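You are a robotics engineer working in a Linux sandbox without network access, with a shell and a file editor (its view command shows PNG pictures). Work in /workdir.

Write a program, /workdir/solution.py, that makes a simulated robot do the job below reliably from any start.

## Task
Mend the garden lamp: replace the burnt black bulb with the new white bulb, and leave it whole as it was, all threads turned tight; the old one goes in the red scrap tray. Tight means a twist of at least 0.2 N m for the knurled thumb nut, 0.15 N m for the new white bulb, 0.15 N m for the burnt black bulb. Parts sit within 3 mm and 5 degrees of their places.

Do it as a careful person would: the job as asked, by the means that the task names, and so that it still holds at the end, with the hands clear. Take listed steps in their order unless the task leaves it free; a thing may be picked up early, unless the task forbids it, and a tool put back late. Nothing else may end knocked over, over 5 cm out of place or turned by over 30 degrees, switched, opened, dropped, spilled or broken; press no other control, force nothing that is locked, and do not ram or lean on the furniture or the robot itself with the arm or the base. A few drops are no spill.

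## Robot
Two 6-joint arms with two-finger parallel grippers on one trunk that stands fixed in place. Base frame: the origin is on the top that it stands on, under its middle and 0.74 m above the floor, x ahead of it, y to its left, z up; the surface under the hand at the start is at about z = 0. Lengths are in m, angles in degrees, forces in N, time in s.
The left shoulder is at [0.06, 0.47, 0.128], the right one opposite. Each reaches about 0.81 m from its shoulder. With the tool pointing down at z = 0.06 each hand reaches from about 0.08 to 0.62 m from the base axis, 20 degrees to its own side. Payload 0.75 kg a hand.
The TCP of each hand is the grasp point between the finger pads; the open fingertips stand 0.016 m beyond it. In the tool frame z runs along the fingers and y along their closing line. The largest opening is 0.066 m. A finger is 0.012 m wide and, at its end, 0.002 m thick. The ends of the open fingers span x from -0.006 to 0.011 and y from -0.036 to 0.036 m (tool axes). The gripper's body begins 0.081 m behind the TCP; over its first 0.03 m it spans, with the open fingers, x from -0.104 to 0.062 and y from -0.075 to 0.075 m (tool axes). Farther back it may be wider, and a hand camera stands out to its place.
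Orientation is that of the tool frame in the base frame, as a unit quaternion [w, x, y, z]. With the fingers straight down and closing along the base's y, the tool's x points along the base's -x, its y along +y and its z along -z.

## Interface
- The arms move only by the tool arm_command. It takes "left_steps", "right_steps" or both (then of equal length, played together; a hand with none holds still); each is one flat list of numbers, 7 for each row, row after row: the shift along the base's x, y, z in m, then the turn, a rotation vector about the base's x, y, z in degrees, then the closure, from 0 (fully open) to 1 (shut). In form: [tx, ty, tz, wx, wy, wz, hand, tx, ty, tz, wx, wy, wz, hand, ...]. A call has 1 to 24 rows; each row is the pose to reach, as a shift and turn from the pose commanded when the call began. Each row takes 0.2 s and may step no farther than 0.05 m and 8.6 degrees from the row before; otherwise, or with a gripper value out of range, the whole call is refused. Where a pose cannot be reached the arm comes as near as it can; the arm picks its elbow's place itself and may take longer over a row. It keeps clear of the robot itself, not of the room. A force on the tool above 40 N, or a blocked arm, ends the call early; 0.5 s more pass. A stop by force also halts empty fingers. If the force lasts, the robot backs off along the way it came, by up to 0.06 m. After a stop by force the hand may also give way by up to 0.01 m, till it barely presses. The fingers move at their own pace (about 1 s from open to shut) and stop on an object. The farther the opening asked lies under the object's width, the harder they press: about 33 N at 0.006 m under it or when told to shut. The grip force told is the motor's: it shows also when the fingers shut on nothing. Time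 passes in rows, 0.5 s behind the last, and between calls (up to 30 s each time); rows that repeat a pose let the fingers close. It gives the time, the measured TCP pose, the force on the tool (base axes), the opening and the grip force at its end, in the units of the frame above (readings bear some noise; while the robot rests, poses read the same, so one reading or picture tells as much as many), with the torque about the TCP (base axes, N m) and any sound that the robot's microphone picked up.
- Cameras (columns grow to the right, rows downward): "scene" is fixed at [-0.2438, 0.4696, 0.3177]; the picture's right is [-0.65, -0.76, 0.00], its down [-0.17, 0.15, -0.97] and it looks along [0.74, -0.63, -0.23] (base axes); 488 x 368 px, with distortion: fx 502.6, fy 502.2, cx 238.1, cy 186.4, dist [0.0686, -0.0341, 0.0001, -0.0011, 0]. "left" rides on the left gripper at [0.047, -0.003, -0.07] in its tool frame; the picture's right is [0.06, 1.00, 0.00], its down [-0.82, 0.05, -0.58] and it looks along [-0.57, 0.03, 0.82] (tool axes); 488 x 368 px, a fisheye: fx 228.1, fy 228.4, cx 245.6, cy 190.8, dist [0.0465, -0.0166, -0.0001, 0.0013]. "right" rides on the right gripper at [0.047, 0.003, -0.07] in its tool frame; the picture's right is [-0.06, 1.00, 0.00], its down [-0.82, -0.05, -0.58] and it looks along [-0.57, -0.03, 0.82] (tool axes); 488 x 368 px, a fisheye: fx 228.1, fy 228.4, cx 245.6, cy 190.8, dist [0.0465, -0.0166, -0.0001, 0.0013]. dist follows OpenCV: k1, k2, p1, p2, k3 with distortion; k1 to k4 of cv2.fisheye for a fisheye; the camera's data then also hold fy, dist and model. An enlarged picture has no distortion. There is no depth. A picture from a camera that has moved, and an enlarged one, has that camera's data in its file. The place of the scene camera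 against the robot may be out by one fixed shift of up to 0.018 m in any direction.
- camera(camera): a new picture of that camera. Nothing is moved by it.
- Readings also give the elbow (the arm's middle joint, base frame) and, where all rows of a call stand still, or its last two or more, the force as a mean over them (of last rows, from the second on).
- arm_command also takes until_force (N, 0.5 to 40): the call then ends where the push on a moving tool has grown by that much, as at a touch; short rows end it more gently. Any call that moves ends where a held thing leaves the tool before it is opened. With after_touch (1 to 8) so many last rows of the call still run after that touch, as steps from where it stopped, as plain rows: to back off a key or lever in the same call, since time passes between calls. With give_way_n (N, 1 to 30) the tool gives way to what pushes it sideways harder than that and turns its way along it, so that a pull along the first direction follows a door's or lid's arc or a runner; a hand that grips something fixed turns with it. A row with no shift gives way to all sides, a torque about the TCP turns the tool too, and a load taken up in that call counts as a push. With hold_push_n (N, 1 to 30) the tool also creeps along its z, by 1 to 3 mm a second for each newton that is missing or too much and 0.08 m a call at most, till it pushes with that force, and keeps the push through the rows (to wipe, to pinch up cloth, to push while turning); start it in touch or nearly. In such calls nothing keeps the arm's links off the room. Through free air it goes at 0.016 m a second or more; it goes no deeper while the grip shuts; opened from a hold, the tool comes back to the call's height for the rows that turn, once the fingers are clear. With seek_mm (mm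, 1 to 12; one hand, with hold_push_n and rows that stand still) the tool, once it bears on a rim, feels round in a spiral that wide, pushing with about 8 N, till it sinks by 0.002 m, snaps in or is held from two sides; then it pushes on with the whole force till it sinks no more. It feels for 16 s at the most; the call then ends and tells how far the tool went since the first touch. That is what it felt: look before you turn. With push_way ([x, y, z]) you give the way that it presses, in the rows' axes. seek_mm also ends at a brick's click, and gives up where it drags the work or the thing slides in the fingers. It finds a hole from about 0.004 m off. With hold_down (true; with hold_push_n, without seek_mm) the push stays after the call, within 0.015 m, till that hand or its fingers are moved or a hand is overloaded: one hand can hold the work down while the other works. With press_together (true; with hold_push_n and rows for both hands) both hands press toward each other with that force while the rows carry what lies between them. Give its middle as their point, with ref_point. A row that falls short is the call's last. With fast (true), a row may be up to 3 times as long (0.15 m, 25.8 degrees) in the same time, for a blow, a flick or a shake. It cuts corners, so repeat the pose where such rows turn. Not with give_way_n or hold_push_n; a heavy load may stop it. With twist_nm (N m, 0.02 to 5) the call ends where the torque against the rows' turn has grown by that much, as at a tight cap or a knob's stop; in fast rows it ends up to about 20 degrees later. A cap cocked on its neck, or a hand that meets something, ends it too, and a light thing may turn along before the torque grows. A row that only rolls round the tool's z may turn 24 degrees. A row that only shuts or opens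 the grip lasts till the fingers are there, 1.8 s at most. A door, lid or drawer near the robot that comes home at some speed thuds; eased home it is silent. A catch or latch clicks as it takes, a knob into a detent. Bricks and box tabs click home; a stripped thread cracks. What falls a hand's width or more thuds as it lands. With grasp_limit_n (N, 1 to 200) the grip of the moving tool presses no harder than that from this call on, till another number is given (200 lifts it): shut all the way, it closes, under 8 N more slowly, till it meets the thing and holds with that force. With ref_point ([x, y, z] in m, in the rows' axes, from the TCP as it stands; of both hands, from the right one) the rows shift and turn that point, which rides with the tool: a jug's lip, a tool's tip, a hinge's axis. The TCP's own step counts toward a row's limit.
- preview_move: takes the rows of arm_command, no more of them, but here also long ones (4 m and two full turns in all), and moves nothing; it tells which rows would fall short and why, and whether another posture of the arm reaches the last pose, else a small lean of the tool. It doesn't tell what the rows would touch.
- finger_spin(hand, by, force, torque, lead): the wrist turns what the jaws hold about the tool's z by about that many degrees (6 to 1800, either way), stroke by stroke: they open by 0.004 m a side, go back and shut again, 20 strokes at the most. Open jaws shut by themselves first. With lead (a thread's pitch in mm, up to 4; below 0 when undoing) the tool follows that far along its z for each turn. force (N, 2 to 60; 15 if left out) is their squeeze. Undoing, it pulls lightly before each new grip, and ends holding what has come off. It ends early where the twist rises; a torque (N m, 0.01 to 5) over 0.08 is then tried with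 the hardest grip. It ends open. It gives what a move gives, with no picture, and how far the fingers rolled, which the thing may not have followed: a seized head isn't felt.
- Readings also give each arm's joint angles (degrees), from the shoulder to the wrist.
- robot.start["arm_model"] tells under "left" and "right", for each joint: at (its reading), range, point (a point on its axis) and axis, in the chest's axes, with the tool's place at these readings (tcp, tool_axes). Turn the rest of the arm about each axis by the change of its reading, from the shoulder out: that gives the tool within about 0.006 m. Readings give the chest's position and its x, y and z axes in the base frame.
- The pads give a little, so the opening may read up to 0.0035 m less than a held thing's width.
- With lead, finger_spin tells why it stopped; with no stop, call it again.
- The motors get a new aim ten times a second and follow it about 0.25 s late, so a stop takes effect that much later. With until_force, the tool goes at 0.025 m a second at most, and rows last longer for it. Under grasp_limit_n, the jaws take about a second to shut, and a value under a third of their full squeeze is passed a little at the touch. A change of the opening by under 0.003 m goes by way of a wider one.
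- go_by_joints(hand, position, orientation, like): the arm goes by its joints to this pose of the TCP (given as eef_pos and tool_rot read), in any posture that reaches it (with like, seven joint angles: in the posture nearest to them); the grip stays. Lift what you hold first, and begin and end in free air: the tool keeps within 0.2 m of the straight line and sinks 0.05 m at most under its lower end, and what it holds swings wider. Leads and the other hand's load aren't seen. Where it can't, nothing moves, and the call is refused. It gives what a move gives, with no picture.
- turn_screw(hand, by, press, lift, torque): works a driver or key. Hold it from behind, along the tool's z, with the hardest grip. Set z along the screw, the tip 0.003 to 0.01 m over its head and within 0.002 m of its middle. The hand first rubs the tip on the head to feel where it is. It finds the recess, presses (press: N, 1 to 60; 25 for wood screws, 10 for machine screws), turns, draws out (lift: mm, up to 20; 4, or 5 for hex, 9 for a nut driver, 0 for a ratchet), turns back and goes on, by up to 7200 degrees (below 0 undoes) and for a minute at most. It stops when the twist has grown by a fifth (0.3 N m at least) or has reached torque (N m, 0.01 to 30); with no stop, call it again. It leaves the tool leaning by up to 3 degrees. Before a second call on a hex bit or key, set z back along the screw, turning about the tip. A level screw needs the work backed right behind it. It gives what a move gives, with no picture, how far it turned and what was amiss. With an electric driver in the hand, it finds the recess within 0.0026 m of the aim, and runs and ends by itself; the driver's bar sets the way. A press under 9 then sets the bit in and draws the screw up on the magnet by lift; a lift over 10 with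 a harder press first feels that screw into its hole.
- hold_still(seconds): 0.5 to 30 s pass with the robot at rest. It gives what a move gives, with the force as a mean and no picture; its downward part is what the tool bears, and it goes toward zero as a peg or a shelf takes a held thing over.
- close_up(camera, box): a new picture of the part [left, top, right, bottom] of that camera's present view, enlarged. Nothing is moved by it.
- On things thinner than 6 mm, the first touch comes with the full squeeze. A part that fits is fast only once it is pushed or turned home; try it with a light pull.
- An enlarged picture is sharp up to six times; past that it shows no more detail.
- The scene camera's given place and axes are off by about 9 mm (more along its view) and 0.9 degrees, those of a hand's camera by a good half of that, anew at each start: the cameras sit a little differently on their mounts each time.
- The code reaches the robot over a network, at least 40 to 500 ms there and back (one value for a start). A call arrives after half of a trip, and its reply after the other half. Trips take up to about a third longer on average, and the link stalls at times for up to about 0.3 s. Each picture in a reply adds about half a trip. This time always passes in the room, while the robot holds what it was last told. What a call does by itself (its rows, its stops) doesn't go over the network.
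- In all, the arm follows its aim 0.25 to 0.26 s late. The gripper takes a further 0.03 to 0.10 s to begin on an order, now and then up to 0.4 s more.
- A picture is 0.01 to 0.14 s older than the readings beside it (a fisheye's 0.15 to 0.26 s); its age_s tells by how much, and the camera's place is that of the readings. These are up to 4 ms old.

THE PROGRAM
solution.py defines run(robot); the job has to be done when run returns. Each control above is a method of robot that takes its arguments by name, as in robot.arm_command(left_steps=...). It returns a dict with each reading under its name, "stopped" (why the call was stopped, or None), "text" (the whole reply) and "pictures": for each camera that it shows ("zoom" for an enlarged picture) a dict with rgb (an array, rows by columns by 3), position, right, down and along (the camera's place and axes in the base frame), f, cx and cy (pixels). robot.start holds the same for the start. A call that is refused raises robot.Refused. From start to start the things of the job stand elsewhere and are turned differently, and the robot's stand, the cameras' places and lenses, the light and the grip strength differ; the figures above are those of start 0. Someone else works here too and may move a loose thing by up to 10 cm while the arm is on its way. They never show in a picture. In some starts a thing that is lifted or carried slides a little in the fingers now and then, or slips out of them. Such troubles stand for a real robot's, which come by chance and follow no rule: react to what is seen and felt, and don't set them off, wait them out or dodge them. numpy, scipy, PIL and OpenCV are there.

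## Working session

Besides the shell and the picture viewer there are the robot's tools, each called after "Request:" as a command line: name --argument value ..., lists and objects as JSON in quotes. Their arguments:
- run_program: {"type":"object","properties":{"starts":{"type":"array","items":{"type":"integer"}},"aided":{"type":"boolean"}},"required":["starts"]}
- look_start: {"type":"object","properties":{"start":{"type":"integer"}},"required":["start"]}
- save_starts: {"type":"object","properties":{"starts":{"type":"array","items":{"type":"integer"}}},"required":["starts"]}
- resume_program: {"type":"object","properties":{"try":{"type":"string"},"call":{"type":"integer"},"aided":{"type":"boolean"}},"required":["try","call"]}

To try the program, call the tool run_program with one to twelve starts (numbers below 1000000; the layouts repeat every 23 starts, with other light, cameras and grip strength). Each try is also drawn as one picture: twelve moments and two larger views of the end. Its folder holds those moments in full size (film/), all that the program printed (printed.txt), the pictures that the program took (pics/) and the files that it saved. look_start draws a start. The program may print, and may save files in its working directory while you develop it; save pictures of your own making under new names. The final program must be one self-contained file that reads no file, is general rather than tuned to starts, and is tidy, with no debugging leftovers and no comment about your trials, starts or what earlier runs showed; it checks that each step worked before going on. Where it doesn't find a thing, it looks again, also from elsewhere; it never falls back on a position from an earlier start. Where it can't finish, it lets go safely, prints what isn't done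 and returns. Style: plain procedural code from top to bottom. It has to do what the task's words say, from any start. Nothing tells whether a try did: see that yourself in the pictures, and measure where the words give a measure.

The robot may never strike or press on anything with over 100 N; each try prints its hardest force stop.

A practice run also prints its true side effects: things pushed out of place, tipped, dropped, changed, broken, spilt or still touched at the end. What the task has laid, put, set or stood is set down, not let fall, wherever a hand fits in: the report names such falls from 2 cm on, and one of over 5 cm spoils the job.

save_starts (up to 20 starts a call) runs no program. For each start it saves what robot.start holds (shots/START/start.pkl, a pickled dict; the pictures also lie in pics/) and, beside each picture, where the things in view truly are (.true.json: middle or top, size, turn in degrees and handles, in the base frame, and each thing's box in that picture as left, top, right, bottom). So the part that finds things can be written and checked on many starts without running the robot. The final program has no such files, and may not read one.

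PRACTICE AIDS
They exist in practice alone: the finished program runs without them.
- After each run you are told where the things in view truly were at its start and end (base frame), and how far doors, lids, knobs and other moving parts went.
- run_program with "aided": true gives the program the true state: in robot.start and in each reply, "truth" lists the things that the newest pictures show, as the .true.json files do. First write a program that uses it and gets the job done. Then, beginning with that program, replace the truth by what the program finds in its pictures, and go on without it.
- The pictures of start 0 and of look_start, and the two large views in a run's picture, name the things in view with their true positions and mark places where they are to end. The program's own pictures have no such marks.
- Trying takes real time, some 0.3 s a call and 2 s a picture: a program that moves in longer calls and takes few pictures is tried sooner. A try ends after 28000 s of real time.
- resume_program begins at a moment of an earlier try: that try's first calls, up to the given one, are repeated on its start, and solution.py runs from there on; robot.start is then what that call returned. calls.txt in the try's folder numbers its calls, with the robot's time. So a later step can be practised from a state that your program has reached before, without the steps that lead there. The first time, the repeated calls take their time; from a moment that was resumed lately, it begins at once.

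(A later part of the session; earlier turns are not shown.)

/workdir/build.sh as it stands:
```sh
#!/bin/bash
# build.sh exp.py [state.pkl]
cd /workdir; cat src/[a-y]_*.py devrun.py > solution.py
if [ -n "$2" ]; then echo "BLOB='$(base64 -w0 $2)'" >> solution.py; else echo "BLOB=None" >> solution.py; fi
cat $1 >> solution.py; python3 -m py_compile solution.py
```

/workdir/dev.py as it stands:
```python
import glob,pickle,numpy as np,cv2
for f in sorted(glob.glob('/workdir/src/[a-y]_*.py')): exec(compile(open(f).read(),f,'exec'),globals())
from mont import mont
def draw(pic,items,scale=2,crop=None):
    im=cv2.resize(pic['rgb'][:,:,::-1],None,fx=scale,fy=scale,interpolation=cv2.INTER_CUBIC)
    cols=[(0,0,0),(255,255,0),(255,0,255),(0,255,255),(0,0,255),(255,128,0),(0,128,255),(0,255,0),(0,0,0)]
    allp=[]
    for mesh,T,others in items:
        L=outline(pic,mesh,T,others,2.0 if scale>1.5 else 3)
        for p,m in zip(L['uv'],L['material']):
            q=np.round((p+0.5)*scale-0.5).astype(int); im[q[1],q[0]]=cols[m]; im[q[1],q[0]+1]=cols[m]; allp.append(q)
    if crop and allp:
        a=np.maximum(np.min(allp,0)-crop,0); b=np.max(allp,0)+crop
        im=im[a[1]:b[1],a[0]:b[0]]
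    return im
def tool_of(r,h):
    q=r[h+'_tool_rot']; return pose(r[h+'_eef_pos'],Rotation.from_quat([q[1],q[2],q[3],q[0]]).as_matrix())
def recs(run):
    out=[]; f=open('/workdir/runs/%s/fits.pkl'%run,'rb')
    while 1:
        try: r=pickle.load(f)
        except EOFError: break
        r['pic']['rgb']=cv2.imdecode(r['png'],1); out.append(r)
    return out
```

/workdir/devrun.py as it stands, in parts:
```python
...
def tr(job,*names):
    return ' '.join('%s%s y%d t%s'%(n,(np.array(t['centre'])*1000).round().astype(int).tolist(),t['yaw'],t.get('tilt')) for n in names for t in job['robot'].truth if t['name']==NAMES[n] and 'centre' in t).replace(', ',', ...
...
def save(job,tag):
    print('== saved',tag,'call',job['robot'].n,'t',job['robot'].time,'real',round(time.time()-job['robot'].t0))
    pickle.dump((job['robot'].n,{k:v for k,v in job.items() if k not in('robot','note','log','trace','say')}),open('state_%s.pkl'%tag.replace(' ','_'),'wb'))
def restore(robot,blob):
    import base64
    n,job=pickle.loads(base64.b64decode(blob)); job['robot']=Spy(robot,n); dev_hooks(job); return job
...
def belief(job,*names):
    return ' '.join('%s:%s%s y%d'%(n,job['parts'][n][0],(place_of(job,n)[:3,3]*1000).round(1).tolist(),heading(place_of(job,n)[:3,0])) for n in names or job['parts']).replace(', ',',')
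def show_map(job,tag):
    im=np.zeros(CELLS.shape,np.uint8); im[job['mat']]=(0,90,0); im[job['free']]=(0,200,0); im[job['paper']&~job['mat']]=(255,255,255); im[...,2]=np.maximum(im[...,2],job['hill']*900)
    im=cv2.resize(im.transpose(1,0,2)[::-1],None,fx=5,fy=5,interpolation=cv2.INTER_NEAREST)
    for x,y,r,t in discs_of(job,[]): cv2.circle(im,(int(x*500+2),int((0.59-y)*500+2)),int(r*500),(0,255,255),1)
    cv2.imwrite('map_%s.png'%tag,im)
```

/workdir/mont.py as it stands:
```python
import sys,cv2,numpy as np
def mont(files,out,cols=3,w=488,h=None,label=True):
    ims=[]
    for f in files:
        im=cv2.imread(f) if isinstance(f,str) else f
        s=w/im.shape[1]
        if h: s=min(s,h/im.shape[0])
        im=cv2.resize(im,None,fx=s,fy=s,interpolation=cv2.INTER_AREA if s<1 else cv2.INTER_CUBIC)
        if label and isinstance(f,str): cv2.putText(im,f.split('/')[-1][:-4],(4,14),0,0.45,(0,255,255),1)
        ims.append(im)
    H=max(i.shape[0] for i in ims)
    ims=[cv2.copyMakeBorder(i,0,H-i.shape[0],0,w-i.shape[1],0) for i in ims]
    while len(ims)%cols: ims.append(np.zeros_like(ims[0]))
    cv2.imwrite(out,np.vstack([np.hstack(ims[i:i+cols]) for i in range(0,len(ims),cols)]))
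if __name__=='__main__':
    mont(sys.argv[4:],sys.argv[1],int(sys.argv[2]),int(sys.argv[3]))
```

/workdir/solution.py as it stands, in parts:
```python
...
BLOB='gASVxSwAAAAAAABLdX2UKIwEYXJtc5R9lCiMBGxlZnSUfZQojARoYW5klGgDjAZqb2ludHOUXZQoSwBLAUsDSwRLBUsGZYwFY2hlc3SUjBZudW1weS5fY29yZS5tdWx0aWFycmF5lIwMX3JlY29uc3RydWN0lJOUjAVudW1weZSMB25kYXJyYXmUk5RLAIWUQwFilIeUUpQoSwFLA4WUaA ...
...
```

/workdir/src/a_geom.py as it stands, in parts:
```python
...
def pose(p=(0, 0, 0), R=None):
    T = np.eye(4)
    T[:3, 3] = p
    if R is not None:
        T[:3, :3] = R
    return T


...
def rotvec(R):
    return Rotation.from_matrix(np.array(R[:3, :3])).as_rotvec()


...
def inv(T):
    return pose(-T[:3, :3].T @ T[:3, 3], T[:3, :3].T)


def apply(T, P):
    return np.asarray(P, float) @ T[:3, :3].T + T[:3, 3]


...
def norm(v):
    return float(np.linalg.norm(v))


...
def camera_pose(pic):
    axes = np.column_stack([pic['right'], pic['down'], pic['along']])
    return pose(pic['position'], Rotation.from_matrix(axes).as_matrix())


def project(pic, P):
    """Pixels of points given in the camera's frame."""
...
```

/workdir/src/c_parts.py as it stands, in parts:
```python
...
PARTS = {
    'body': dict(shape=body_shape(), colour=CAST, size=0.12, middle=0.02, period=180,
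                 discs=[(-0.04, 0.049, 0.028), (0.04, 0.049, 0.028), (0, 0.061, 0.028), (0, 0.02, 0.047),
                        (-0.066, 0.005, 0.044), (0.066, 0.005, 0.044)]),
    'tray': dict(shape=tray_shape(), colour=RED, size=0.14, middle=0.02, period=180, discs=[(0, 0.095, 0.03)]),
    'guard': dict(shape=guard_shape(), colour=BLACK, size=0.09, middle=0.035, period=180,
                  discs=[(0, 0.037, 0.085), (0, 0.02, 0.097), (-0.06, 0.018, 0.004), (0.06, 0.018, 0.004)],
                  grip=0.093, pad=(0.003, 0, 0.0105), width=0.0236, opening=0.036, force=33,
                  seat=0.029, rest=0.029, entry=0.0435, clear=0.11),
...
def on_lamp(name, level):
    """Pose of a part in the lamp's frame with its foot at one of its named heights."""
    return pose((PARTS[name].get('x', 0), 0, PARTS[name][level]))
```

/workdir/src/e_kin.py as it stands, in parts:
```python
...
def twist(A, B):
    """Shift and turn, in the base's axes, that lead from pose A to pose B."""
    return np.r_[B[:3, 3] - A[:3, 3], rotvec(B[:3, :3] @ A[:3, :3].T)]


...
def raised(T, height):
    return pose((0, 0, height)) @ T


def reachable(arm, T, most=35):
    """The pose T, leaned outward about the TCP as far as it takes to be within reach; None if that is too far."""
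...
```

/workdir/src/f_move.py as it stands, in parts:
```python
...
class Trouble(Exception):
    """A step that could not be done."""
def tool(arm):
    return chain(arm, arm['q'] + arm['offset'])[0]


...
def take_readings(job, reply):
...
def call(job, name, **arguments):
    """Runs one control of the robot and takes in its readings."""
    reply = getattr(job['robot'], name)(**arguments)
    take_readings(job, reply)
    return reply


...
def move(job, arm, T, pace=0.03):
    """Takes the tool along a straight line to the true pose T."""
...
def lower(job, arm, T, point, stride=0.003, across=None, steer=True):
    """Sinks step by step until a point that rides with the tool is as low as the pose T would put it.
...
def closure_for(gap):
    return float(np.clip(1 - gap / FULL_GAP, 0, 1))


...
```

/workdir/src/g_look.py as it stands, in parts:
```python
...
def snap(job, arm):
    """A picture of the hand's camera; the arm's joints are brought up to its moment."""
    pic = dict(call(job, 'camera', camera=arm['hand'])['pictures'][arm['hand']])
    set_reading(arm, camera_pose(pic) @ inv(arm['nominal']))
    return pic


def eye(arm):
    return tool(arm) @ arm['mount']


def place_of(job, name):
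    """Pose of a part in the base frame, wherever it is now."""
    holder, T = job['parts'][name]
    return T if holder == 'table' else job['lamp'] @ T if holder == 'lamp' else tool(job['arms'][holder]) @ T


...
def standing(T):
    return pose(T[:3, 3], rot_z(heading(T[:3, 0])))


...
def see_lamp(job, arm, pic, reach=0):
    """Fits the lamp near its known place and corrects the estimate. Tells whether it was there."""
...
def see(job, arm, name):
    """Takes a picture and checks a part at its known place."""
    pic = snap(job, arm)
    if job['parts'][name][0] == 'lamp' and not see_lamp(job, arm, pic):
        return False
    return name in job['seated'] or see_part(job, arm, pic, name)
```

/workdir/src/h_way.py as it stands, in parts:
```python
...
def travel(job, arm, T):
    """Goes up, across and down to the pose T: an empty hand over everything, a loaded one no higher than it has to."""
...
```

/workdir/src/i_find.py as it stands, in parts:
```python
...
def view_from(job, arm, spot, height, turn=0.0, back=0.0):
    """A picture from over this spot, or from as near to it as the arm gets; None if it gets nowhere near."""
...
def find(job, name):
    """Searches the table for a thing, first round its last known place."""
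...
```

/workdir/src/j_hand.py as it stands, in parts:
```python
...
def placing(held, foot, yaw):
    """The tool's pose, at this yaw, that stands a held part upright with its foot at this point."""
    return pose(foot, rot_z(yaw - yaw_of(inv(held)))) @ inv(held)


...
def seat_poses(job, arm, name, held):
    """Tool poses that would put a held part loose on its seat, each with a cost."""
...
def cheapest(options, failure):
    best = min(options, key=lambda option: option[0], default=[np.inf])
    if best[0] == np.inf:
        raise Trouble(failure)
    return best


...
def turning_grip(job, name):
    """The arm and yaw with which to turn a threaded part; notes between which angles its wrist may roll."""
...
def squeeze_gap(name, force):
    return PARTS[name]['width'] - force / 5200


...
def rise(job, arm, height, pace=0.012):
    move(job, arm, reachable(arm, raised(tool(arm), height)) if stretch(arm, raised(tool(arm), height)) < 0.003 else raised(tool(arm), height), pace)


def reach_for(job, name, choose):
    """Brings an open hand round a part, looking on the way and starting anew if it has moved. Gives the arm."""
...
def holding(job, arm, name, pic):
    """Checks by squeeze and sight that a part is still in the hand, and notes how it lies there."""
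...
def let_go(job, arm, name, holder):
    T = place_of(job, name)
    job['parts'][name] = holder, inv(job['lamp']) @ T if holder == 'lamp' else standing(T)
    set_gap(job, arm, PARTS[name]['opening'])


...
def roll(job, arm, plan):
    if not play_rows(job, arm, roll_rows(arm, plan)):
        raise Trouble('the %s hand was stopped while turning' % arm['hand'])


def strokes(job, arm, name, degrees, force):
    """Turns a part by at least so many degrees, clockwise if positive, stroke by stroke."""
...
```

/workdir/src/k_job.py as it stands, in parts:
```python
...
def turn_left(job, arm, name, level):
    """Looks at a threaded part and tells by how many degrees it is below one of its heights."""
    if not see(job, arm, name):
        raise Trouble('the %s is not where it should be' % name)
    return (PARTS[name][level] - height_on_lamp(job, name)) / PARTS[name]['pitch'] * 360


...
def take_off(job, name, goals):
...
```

Request:
resume_program --try "019_start0" --call 117 --aided true

```text
start 0: the program ran to its end; ended at 529 s after 167 calls; force stops 0; side effects: none; picture: runs/020_start0/film.png
truly, at the start (base frame, m): cast lamp body middle [0.371, -0.11, 0.024], turned -123.0 degrees; lamp glass middle [0.365, -0.108, 0.064], turned -123.0 degrees; wire lamp guard middle [0.365, -0.108, 0.078], turned -123.0 degrees; new white bulb middle [0.157, 0.06, 0.038], turned -25.0 degrees; knurled thumb nut middle [0.401, -0.052, 0.04], turned -123.0 degrees; knurled thumb nut middle [0.329, -0.163, 0.04], turned -123.0 degrees; burnt black bulb middle [0.365, -0.108, 0.059], turned -123.0 degrees; red scrap tray top [0.32, -0.32, 0.004], turned -90.0 degrees; bulb block middle [0.33, 0.195, 0.014], turned -90.0 degrees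; leaflet middle [0.583, 0.012, 0.133], turned -92.0 degrees; red scrap tray middle [0.32, -0.32, 0.015], turned -90.0 degrees; blue cartridge fuse middle [0.38, 0.372, 0.03], turned -90.0 degrees
truly, at the end (base frame, m): cast lamp body middle [0.37, -0.11, 0.024], turned -121.0 degrees; lamp glass middle [0.363, -0.108, 0.064], turned -121.0 degrees; wire lamp guard middle [0.521, -0.401, 0.049], turned -111.0 degrees; new white bulb middle [0.157, 0.06, 0.038], turned -25.0 degrees; knurled thumb nut middle [0.251, -0.055, 0.008], turned 82.0 degrees; knurled thumb nut middle [0.238, -0.175, 0.008], turned -141.0 degrees; burnt black bulb middle [0.364, -0.107, 0.059], turned -121.0 degrees; red scrap tray top [0.32, -0.32, 0.004], turned -90.0 degrees; red scrap tray middle [0.32, -0.32, 0.015], turned -90.0 degrees; porcelain screw cap middle [0.293, 0.443, 0.019], turned -90.0 degrees; porcelain screw cap middle [0.225, 0.477, 0.019], turned -90.0 degrees; porcelain screw cap middle [0.293, 0.511, 0.019], turned -90.0 degrees; grey cartridge fuse middle [0.38, 0.454, 0.03], turned -90.0 degrees; green cartridge fuse middle [0.38, 0.413, 0.03], turned -90.0 degrees; yellow cartridge fuse middle [0.38, 0.495, 0.03], turned -90.0 degrees; porcelain screw cap middle [0.225, 0.545, 0.019], turned -90.0 degrees
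    fit #120 lamp 0.77 406
    fit #120 nut a 0.88 104
      lower [0.7, 0.4, -11.2, 0.0, 0.0, 0.0]
      lower [0.5, 0.3, -6.2, 0.2, -0.0, 0.2]
      lower [-0.3, -0.7, -0.8, 0.2, 0.0, 0.1]
      lower [-0.8, -1.4, -0.8, 0.0, 0.0, 0.1]
      lower [-0.2, -0.8, 1.0, 0.2, -0.1, 0.1]
    fit #126 lamp 0.79 422
    fit #126 nut a 0.92 101
    fit #129 follows 0.74 321
   risen 0.0033 0.0035 #129 t259
      lower [0.8, 0.7, -3.5, 0.5, -0.4, -0.3]
      lower [0.1, 0.1, -0.1, 0.4, -0.2, -0.3]
pick False nut a:lamp[399.3,-47.4,39.3] y59 nut[398,-51,46] y55 t0 nut[330,-163,40] y-121 t0 body[370,-110,24] y-121 t0
   unscrew nut a -99.3367 #137 t270
   risen 0.0005 0.0075 #153 t300
nut a:table[250.6,-49.9,-1.0] y-31
nut a:table[251.0,-49.4,-0.8] y-31 body:lamp[364.2,-104.2,-0.3] y58 nut[251,-55,8] y82 t0 nut[330,-163,40] y-121 t0 body[370,-110,24] y-121 t0
== saved nut a off call 173 t 328.5 real 116
   unscrew nut b 1867.775 #189 t350
   unscrew nut b 589.4075 #200 t396
   risen 0.0 0.0064 #226 t450
nut b:table[238.1,-169.1,-0.7] y119
nut b:table[238.3,-167.9,-1.7] y119 body:lamp[365.2,-103.4,0.3] y58 nut[251,-55,8] y82 t0 nut[238,-175,8] y-141 t0 body[370,-110,24] y-121 t0
== saved nut b off call 244 t 469.6 real 400
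    fit #248 lamp 0.80 554
      lower [-2.1, 0.0, -11.4, -0.2, 0.4, -0.0]
      lower [-0.1, 1.2, -5.8, -0.0, 0.4, -0.0]
    fit #252 lamp 0.80 585
      lower [0.1, -0.1, -21.2, -0.3, 0.6, -0.0]
      lower [-0.1, 0.1, -12.4, -0.6, 0.9, -0.1]
      lower [-0.3, -0.3, -4.1, 0.1, 0.3, -0.1]
      lower [0.0, 0.1, -0.4, 0.2, 0.2, -0.1]
    fit #256 lamp 0.82 618
    fit #259 guard 0.84 345
    fit #262 guard 0.98 367
      lower [-0.4, 0.9, -22.0, 0.3, 0.1, 0.3]
      lower [-0.4, 0.6, -19.4, 0.3, -0.1, 0.3]
      lower [-1.0, 0.7, -16.2, 0.4, -0.1, 0.2]
      lower [-0.2, 0.9, -12.4, 0.4, -0.1, 0.1]
      lower [0.9, 0.2, -8.7, 0.3, -0.6, 0.2]
      lower [-0.0, -0.1, -7.5, 0.2, -0.5, 0.2]
guard:table[520.0,-399.8,0.2] y68
    fit #272 guard 0.93 372
guard:table[520.3,-399.6,0.7] y68 body:lamp[365.3,-102.9,0.1] y58 guard[521,-401,49] y-111 t0 body[370,-110,24] y-121 t0
== saved guard off call 272 t 509.7 real 461
glass[363,-108,64] y-121 t0 old[364,-107,59] y-121 t0
    fit #275 lamp 0.81 232
    fit #278 lamp 0.88 223
    fit #281 lamp 0.88 205
    fit #284 lamp 0.73 240
== saved looked call 284 t 528.7 real 485
```

View /workdir/runs/020_start0/film.png

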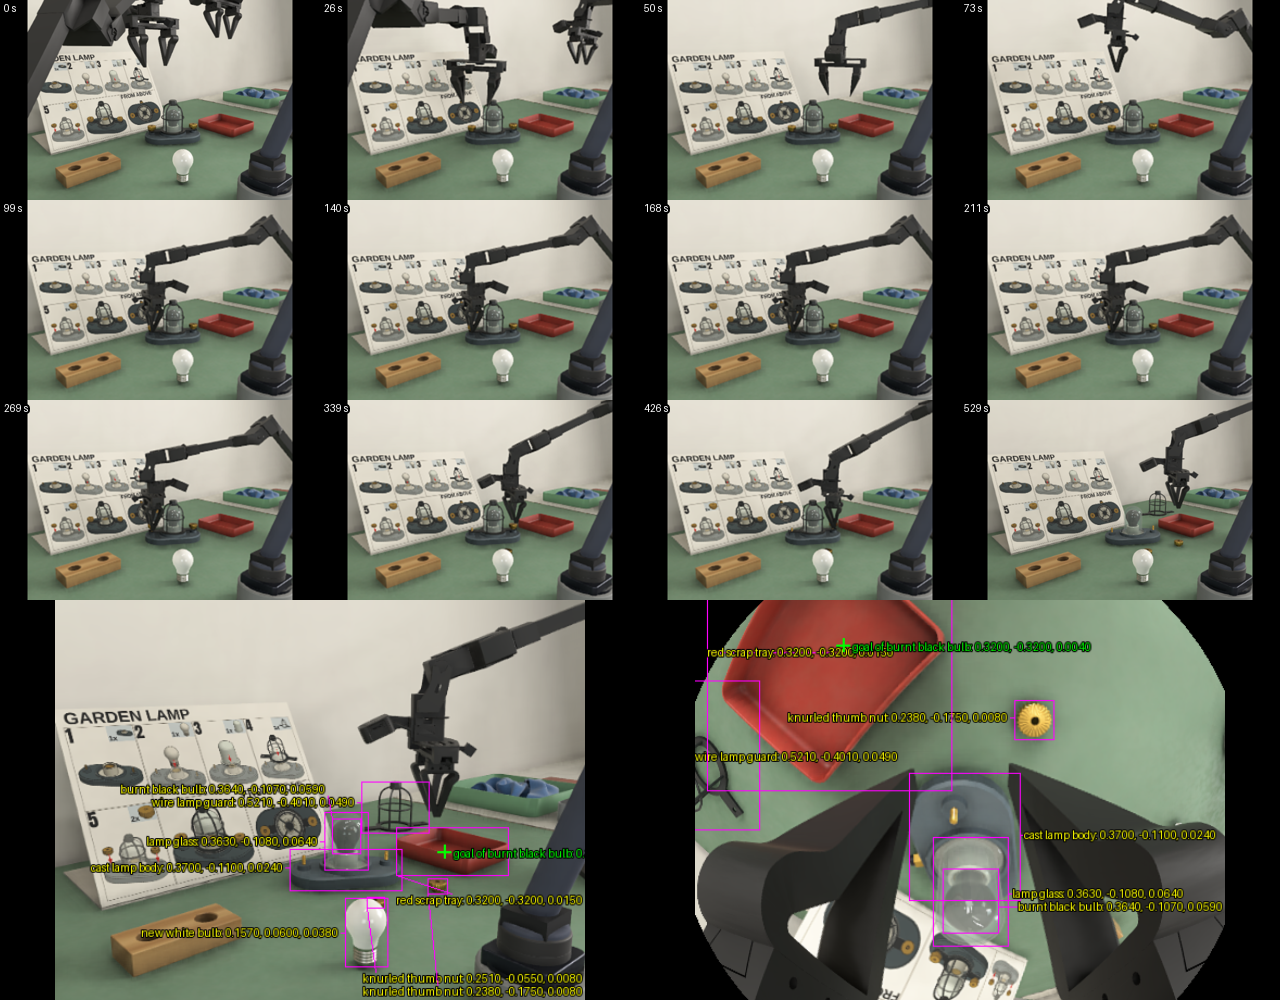

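```bash
cd /workdir && R=runs/020_start0; python3 mont.py v/m.png 3 650 $R/o0256_lamp.jpg $R/o0259_guard.jpg $R/o0262_guard.jpg $R/o0275_lamp.jpg $R/o0278_lamp.jpg $R/o0284_lamp.jpg
```

```text
(no output)
```

View /workdir/v/m.png

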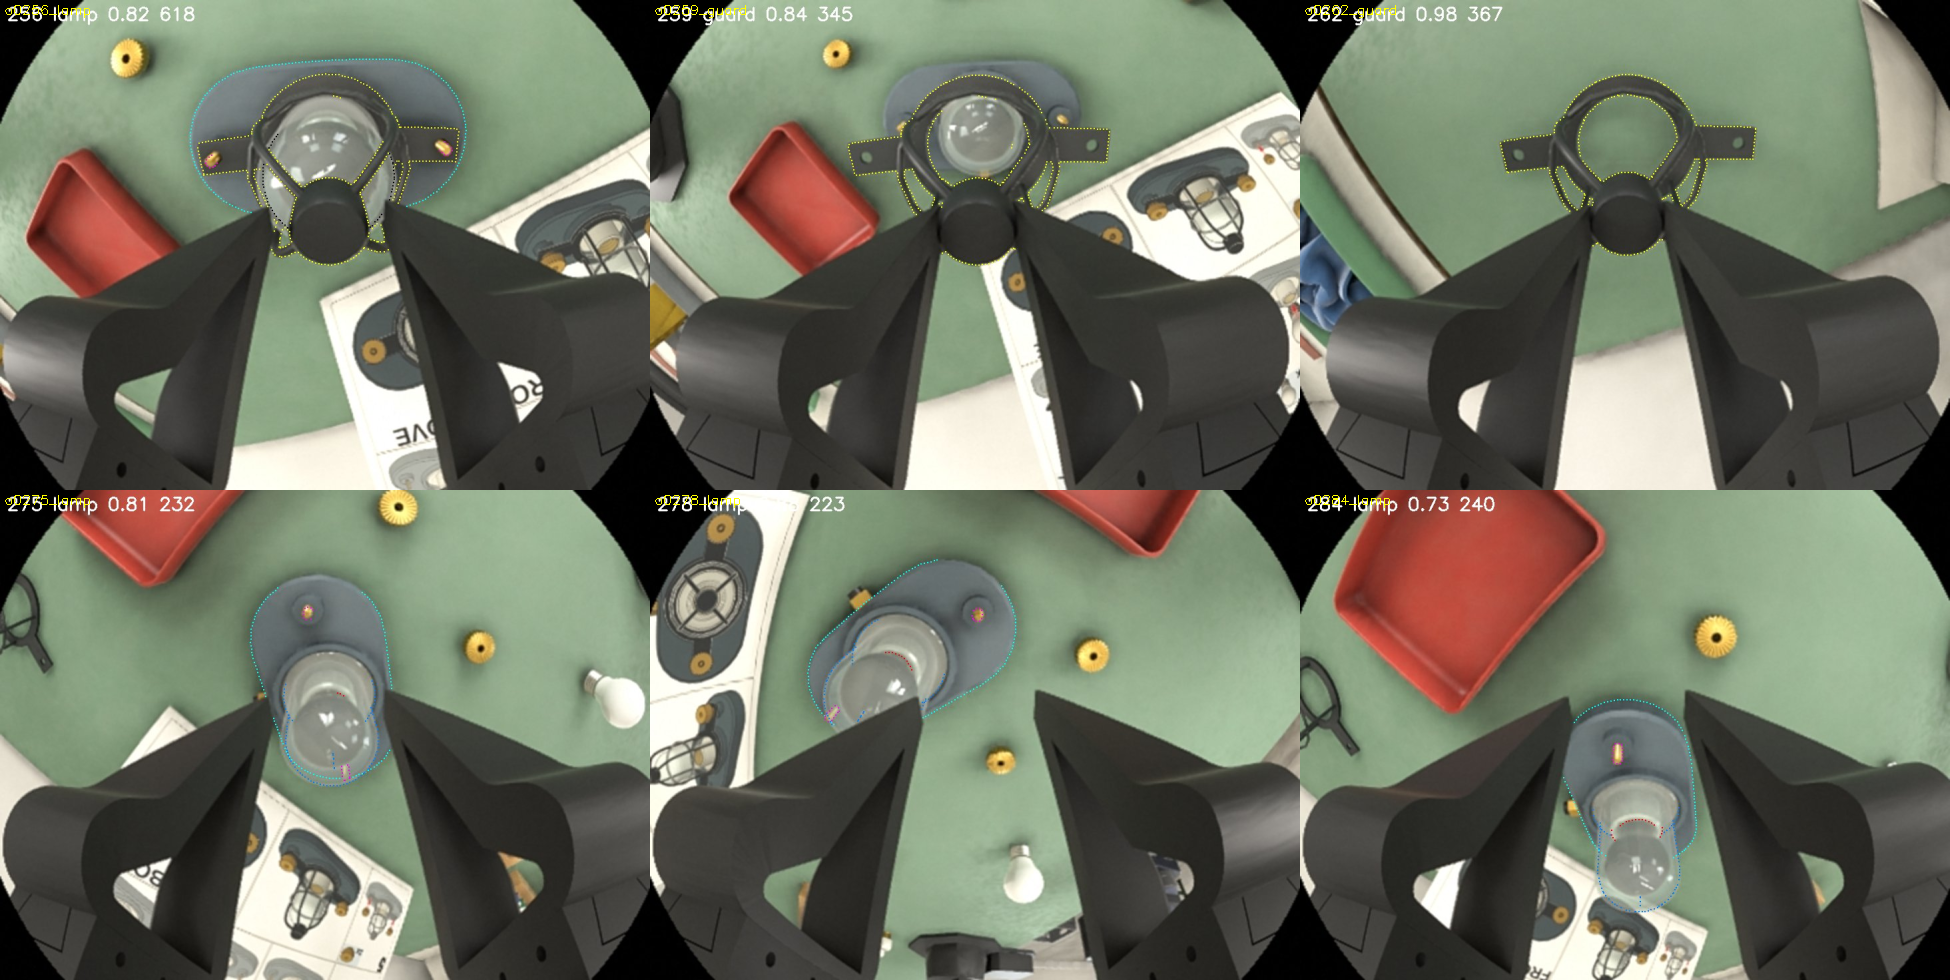

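```bash
cd /workdir && cat > t12.py <<'E'
import sys
from dev import *
np.set_printoptions(suppress=True,precision=1,linewidth=200)
for r in recs(sys.argv[1]):
    if r['tag'] in r['parts'] and r['parts'][r['tag']][0] in('left','right'):
        p=PARTS[r['tag']]; H=r['mount']@r['T']; H0=r['parts'][r['tag']][1]
        print(r['n'],r['tag'],'%.2f'%r['share'],'grip pt',1000*(apply(H,(0,0,p['grip']))-p['pad']),'axis',np.degrees(H[:2,2]),'was',1000*(apply(H0,(0,0,p['grip']))-p['pad']),np.degrees(H0[:2,2]),'gap',r['gap'])
E
python3 t12.py 020_start0; cat ba.py; cat model0.py | head -50
```

```text
155 nut a 0.82 grip pt [ 0.9 -0.1 -0.6] axis [-0.6  0. ] was [ 1.9 -0.7 -1.1] [-0.6  0. ] gap 0.0246
161 nut a 0.84 grip pt [-0.1  0.1  2.4] axis [-0.6  0. ] was [ 0.9 -0.1 -0.6] [-0.6  0. ] gap 0.0246
228 nut b 0.76 grip pt [-0.2 -0.  -0.3] axis [0.3 0.1] was [-0.5 -0.3 -0.9] [0.3 0.1] gap 0.0248
232 nut b 0.78 grip pt [-1.1  0.2  1. ] axis [0.3 0.1] was [-0.2 -0.  -0.3] [0.3 0.1] gap 0.0248
259 guard 0.84 grip pt [ 0.1 -0.   0.8] axis [ 0.1 -0.4] was [ 0.2  0.3 -0.1] [-0.3 -0.1] gap 0.0222
262 guard 0.98 grip pt [0.1 0.  6. ] axis [ 0.1 -0.1] was [ 0.1 -0.   0.8] [ 0.1 -0.4] gap 0.0222
from dev import *
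def bundle(views,build,p,free,iters=5,widths=(2,1.5,1,0.8,0.7),sig=3.0,verbose=True):
    """views: dict(pic,T,kind,others[,sigma]); build(p,view)->mesh"""
    p=dict(p); p0=dict(p)
    for it in range(iters):
        w=widths[min(it,len(widths)-1)]
        H=np.eye(len(free))/sig**2; g=-np.array([p[k]-p0[k] for k in free])/sig**2; keep=[]; rs=[]; cache={}
        for v in views:
            key=v.get('kind')
            if key not in cache:
                m=build(p,v); cache[key]=(m,[(build(dict(p,**{k:p[k]+0.01}),v)['points']-m['points'])/0.01 for k in free])
            m,dV=cache[key]; pic=v['pic']; others=v.get('others',[])
            ws=w*max(1,pic['f']/np.linalg.norm(v['T'][:3,3])/2500)
            v.update(fit(pic,m,v['T'],others,v.get('sigma',[10]*3+[30]*3),(ws,),v.get('prior')))
            T=v['T']; L=outline(pic,m,T,others)
            if len(L['P'])<12: continue
            off,wt=edge_peaks(pic,L,2.5*ws+2)
            near=wt*np.exp(-0.5*(off/ws)**2); tot=near.sum(1); aim=(near*off).sum(1)/(tot+1e-9); tr=tot/(tot+0.25)/(4*ws**2)
            J=jacobian(pic,T,L)
            S=np.zeros((len(aim),len(free)))
            for i,d in enumerate(dV):
                dP=d[L['edge'][:,0]]*(1-L['t'])+d[L['edge'][:,1]]*L['t']
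                S[:,i]=np.sum((project(pic,apply(T,L['P']+dP*0.01))-L['uv'])*L['normal'],1)/0.01
            sg=v.get('sigma',[10]*3+[30]*3)
            A=J.T@(J*tr[:,None])+np.diag(1/np.r_[np.radians(sg[:3]),np.array(sg[3:])/1000]**2); B=J.T@(S*tr[:,None]); Ai=np.linalg.inv(A)
            H+=S.T@(S*tr[:,None])-B.T@Ai@B; g+=S.T@(tr*aim)
            keep.append((v,Ai@B)); rs.append(np.sqrt((tr*aim**2).sum()/tr.sum()))
        d=np.linalg.solve(H,g)
        for k,x in zip(free,d): p[k]+=x
        for v,G in keep: v['T']=nudged(v['T'],-G@d)
        if verbose: print(it,'rms',np.mean(rs).round(3),'share',np.mean([v['share'] for v in views]).round(3),'step',np.abs(d).max().round(2))
    sd=np.sqrt(np.diag(np.linalg.inv(H)))
    print(' '.join('%s=%.2f(%.2f)'%(k,p[k],s) for k,s in zip(free,sd)))
    return p
def loadpic(path):
    import json
    d={k:(np.array(v) if isinstance(v,list) else v) for k,v in json.load(open(path+'.json')).items()}
    d['rgb']=cv2.imread(path+'.png')[:,:,::-1].copy(); return d
from dev import *
P0=dict(br=48,bs=39,bh=17,bt=21,bi=44,sr=41,sh=28,bossr=10,bossh=28,nx=66,nr=13,nz0=38,nz1=48,cr=8.5,gz0=29,gz1=33,gr=40,gi=29.5,tw=9,tl=76.5,kr=11.5,kz0=112,kz1=127,
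 wr=1.8,barr=34,barz=85,bare=30,mr=36,mz=73,mw=1.5,glr=28,glz=80,gle=28,glx=61,bn=24,b0=0)
def lamp_parts(p):
    body=joined(lathe([(p['br'],p['b0']),(p['br'],p['bh']),(p['bi'],p['bt'])],CAST,int(p['bn']),stretch=p['bs']),
      lathe([(p['sr'],p['bt']),(p['sr'],p['sh'])],CAST),
      *[lathe([(p['bossr'],p['bt']),(p['bossr'],p['bossh'])],CAST,16,x=s*p['nx']) for s in (-1,1)],
      slab(-6,6,47,p['glx'],3,16,HIDDEN))
    nuts=[lathe([(p['cr'],33),(p['cr'],p['nz0']),(p['nr'],p['nz0']),(p['nr'],p['nz1'])],BRASS,24,x=s*p['nx']) for s in (-1,1)]
    a=np.radians(np.linspace(0,72,7))
    prof=[(p['barr'],p['gz1'])]+[(p['barr']*np.cos(t),p['barz']+p['bare']*np.sin(t)) for t in a]
    bars=[wire([(r*np.cos(z),r*np.sin(z),h) for r,h in prof],np.array([-np.sin(z),np.cos(z),0]),p['wr'],BLACK) for z in np.radians([45,135,225,315])]
    guard=joined(lathe([(p['gi'],p['gz0']),(p['gr'],p['gz0']),(p['gr'],p['gz1']),(p['gi'],p['gz1'])],BLACK,hollow=True),
      *[slab(*sorted((s*36,s*p['tl'])),-p['tw'],p['tw'],p['gz0'],p['gz1'],BLACK) for s in (-1,1)],
      lathe([(p['kr'],p['kz0']),(p['kr'],p['kz1'])],BLACK,24),*bars,
      lathe([(p['mr']+p['mw']*np.cos(t),p['mz']+p['mw']*np.sin(t)) for t in np.arange(8)*np.pi/4],BLACK,12,hollow=True))
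    return body,nuts,guard
def lamp_all(p):
    b,n,g=lamp_parts(p); return joined(b,*n,g)
```

```bash
cd /workdir
python3 - <<'E'
p='/workdir/src/c_parts.py'; s=open(p).read()
s=s.replace("grip=0.093, pad=(0.003, 0, 0.0105)","grip=0.0865, pad=(0.003, 0, 0.011)")
open(p,'w').write(s)
p='/workdir/src/k_job.py'; s=open(p).read()
s+='''

def put_on(job, arm, name):
    """Carries a held part to the lamp, lowers it on to its seat, looking before each narrow passage, and lets go."""
    part = PARTS[name]
    gates = [level for level in ('clear', 'entry') if level in part]
    for attempt in range(6):
        first = cheapest(seat_poses(job, arm, name, job['parts'][name][1]), 'the %s cannot be brought to the lamp' % name)[1]
        facing, planned = standing(inv(job['lamp']) @ first @ job['parts'][name][1])[:3, :3], job['lamp']

        def aim(level, height):
            return raised(job['lamp'] @ on_lamp(name, level) @ pose(R=facing), height) @ inv(job['parts'][name][1])

        def look():
            pic = snap(job, arm)
            there = see_lamp(job, arm, pic)
            holding(job, arm, name, pic)
            miss = inv(on_lamp(name, 'rest') @ pose(R=facing)) @ inv(job['lamp']) @ place_of(job, name)
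            job['say']('put_on', name, there, np.round(miss[:3, 3] * 1000, 1), np.degrees(rotvec(miss)).round(1))
            return there, norm(miss[:2, 3]) + 0.066 * abs(rotvec(miss)[2]) * bool(part['period']), miss[2, 3]

        travel(job, arm, reachable(arm, aim(gates[0], 0.022)))
        if not look()[0]:
            find(job, 'body')
        if norm(twist(planned, job['lamp'])[:3]) > 0.012 or norm(twist(planned, job['lamp'])[3:]) > 0.1:
            continue
        for level in gates:
            for trial in range(4):
                lower(job, arm, aim(level, 0.0035), job['parts'][name][1][:3, 3], 0.004, 0.0007)
                if look()[1] < (0.0022 if level == 'clear' else 0.0011) + 0.0002 * trial:
                    break
                rise(job, arm, 0.008)
        lower(job, arm, aim('rest', -0.002), job['parts'][name][1][:3, 3], 0.003, steer=False)
        if look()[2] < 0.0022:
            return let_go(job, arm, name, 'lamp')
        move(job, arm, aim(gates[0], 0.01), 0.006)
    raise Trouble('the %s does not go on to its seat' % name)


def twist_felt(arm):
    return -float(arm['torque'] @ tool(arm)[:3, 2])


def tighten(job, arm, name):
    """Turns a seated part on in short steps until the wrist feels its twist, beyond the wrist's own friction."""
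    part, (start, end) = PARTS[name], arm['window']
    shut, loose = closure_for(squeeze_gap(name, part['force'])), closure_for(part['width'] + 0.007)
    roll(job, arm, [(start, loose), (start + 6, loose)])
    friction = twist_felt(arm)
    for stroke in range(12):
        roll(job, arm, [(start, loose), (start, loose), (start, shut), (start, shut)])
        angles = np.linspace(start, end, int((end - start) / 16) + 2)[1:]
        for angle in angles:
            roll(job, arm, [(angle, shut)])
            felt = twist_felt(arm) - friction
            job['say']('tighten', name, angle - start, felt, friction, arm['squeeze'])
            if felt > part['tight']:
                break
        roll(job, arm, [(arm['q'][5], shut), (arm['q'][5], loose)])
        if felt > part['tight']:
            return True
    return False


def screw_home(job, name):
    """Runs a part down its thread with a light grip, which slips once it is seated, and tightens it."""
    part = PARTS[name]
    for attempt in range(6):
        arm = reach_for(job, name, lambda: turning_grip(job, name))
        left = -turn_left(job, arm, name, 'seat')
        job['say']('screw', name, left)
        if left > 0.0012 / part['pitch'] * 360:
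            strokes(job, arm, name, min(1.15 * left + 60, 1400), 9)
            job['parts'][name] = 'lamp', raised(job['parts'][name][1], -min(left, 1250) / 360 * part['pitch'])
        elif tighten(job, arm, name):
            job['parts'][name] = 'lamp', on_lamp(name, 'seat')
            job['seated'].append(name)
            return
    raise Trouble('the %s does not get tight' % name)
'''
open(p,'w').write(s)
E
cat > exp.py <<'E'
def zoom(job,arm,tag,P,half):
    pic=snap(job,arm); c=project(pic,apply(inv(eye(arm)),P)); r=half*pic['f']/norm(apply(inv(eye(arm)),P))
    box=[int(v) for v in np.clip([c[0]-r,c[1]-r*0.75,c[0]+r,c[1]+r*0.75],0,[487,367,487,367])]
    z=dict(call(job,'close_up',camera=arm['hand'],box=box)['pictures']['zoom'])
    E=eye(arm)@inv(camera_pose(pic))@camera_pose(z)
    pickle.dump(dict(tag=tag,pic=z,wide={k:v for k,v in pic.items()},eye=E,eyewide=eye(arm),lamp=job['lamp'],parts=dict(job['parts']),places={n:place_of(job,n) for n in job['parts']},mount=arm['mount'],gap=arm['gap']),open('zooms.pkl','ab'))
    cv2.imwrite('z_%s.png'%tag,z['rgb'][:,:,::-1])
def run(robot):
    job=restore(robot,BLOB); take_readings(job,robot.start); job['verbose']=1
    def after(n):
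        arm=min(job['arms'].values(),key=lambda a:norm(tool(a)[:3,3]-place_of(job,n)[:3,3]))
        print(belief(job,n)); rise(job,arm,0.06); see(job,arm,n); print(belief(job,n,'body'),tr(job,n.split()[0],'body')); save(job,n+' off'); return arm
    show_map(job,'b')
    take_off(job,'glass',table_poses); arm=after('glass')
    job['verbose']=0
    for i,(turn,back,h) in enumerate([(0,0.07,0.10),(60,0.09,0.08)]):
        p=place_of(job,'glass')[:3,3]
        if view_from(job,arm,p,h,turn,back) is not None: zoom(job,arm,'glass%d'%i,p+(0,0,0.04),0.08)
    arm=job['arms']['right']
    for i,(turn,back,h) in enumerate([(0,0.05,0.13),(70,0.08,0.10),(-70,0.10,0.10)]):
        pic=view_from(job,arm,job['lamp'][:3,3],h,turn,back)
        if pic is not None: see_lamp(job,arm,pic); zoom(job,arm,'bulb%d'%i,job['lamp'][:3,3]+(0,0,0.05),0.08)
    save(job,'bulb seen')
    n='old bulb'; job['verbose']=1
    arm=reach_for(job,n,lambda:turning_grip(job,n)); print(arm['window'],belief(job,n),tr(job,'old','body'))
    save(job,'bulb reached')
    start,end=arm['window']; shut,loose=closure_for(squeeze_gap(n,15)),closure_for(0.052)
    roll(job,arm,[(end,loose),(end,loose),(end,shut),(end,shut)]); print(arm['gap'],arm['squeeze'])
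    for a in np.linspace(end,start,10)[1:]:
        roll(job,arm,[(a,shut)]); print(round(a),round(twist_felt(arm),3),arm['gap'],arm['squeeze'])
    roll(job,arm,[(start,loose),((start+end)/2,loose)])
    for k in range(7):
        see(job,arm,n); print(belief(job,n),tr(job,'old','body'))
        strokes(job,arm,n,-170,9)
    see(job,arm,n); print(belief(job,n),tr(job,'old','body')); save(job,'bulb loose')
E
./build.sh exp.py runs/020_start0/state_looked.pkl
```

```text
(no output)
```

Request:
resume_program --try "020_start0" --call 284 --aided true

```text
start 0: the program crashed; ended at 561 s after 25 calls; force stops 0; side effects: gl glass is still touched; picture: runs/021_start0/film.png
truly, at the start (base frame, m): cast lamp body middle [0.371, -0.11, 0.024], turned -123.0 degrees; lamp glass middle [0.365, -0.108, 0.064], turned -123.0 degrees; wire lamp guard middle [0.365, -0.108, 0.078], turned -123.0 degrees; new white bulb middle [0.157, 0.06, 0.038], turned -25.0 degrees; knurled thumb nut middle [0.401, -0.052, 0.04], turned -123.0 degrees; knurled thumb nut middle [0.329, -0.163, 0.04], turned -123.0 degrees; burnt black bulb middle [0.365, -0.108, 0.059], turned -123.0 degrees; red scrap tray top [0.32, -0.32, 0.004], turned -90.0 degrees; bulb block middle [0.33, 0.195, 0.014], turned -90.0 degrees; leaflet middle [0.583, 0.012, 0.133], turned -92.0 degrees; red scrap tray middle [0.32, -0.32, 0.015], turned -90.0 degrees; blue cartridge fuse middle [0.38, 0.372, 0.03], turned -90.0 degrees
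truly, at the end (base frame, m): cast lamp body middle [0.37, -0.11, 0.024], turned -122.0 degrees; lamp glass middle [0.363, -0.108, 0.148], turned -121.0 degrees; wire lamp guard middle [0.521, -0.401, 0.049], turned -112.0 degrees; new white bulb middle [0.157, 0.06, 0.038], turned -25.0 degrees; knurled thumb nut middle [0.251, -0.055, 0.008], turned 83.0 degrees; knurled thumb nut middle [0.237, -0.174, 0.008], turned 122.0 degrees; burnt black bulb middle [0.364, -0.107, 0.059], turned -122.0 degrees; porcelain screw cap middle [0.293, 0.443, 0.019], turned -90.0 degrees; porcelain screw cap middle [0.225, 0.477, 0.019], turned -90.0 degrees; porcelain screw cap middle [0.293, 0.511, 0.019], turned -90.0 degrees; grey cartridge fuse middle [0.38, 0.454, 0.03], turned -90.0 degrees; green cartridge fuse middle [0.38, 0.413, 0.03], turned -90.0 degrees; yellow cartridge fuse middle [0.38, 0.495, 0.03], turned -90.0 degrees; porcelain screw cap middle [0.225, 0.545, 0.019], turned -90.0 degrees; blue cartridge fuse middle [0.38, 0.372, 0.03], turned -90.0 degrees; fuse rack middle [0.38, 0.454, 0.015], turned -90.0 degrees
    fit #289 lamp 0.88 320
      lower [-1.3, -0.6, -13.4, 0.1, 0.3, -0.2]
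      lower [0.2, 0.8, -5.0, 0.8, -0.1, -0.5]
      lower [0.0, -0.3, -2.2, 0.5, -0.0, -0.3]
      lower [0.5, -0.0, 2.8, 0.3, 0.2, 0.1]
    fit #294 lamp 0.79 355
      lower [-0.0, 0.2, -50.5, 0.4, 0.2, 0.1]
      lower [-0.2, 0.3, -31.8, 0.8, -0.2, 0.0]
      lower [0.5, 1.0, -19.1, 0.9, -0.3, 0.1]
      lower [-0.4, 0.3, -11.2, 0.7, 0.1, 0.2]
      lower [0.0, 0.7, -5.7, 0.5, 0.1, 0.3]
      lower [-0.2, 0.6, -2.1, 0.3, 0.2, 0.1]
      lower [-0.2, 0.1, 0.4, 0.3, 0.2, 0.0]
    fit #301 lamp 0.62 396
      lower [-2.9, 1.8, -7.3, 0.5, 0.1, -0.2]
      lower [-1.5, 0.3, -4.6, 0.2, 0.3, 0.2]
      lower [1.1, -0.8, 1.4, 0.3, 0.3, 0.3]
      lower [1.3, -0.7, 2.3, 0.3, 0.2, -0.2]
    fit #306 lamp 0.62 398
    fit #309 glass 0.43 478
Traceback (most recent call last):
  File "solution.py", line 1524, in run
    take_off(job,'glass',table_poses); arm=after('glass')
    ~~~~~~~~^^^^^^^^^^^^^^^^^^^^^^^^^
  File "solution.py", line 1374, in take_off
    arm = pick(job, name, goals)
  File "solution.py", line 1281, in pick
    holding(job, arm, name, pic)
    ~~~~~~~^^^^^^^^^^^^^^^^^^^^^
  File "solution.py", line 1250, in holding
    raise Trouble('the %s has left the hand' % name)
<run_path>.Trouble: the glass has left the hand
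```

```bash
cd /workdir && R=runs/021_start0; python3 mont.py v/m.png 2 976 $R/o0294_lamp.jpg $R/o0306_lamp.jpg $R/o0309_glass.jpg $R/map_b.png
```

```text
(no output)
```

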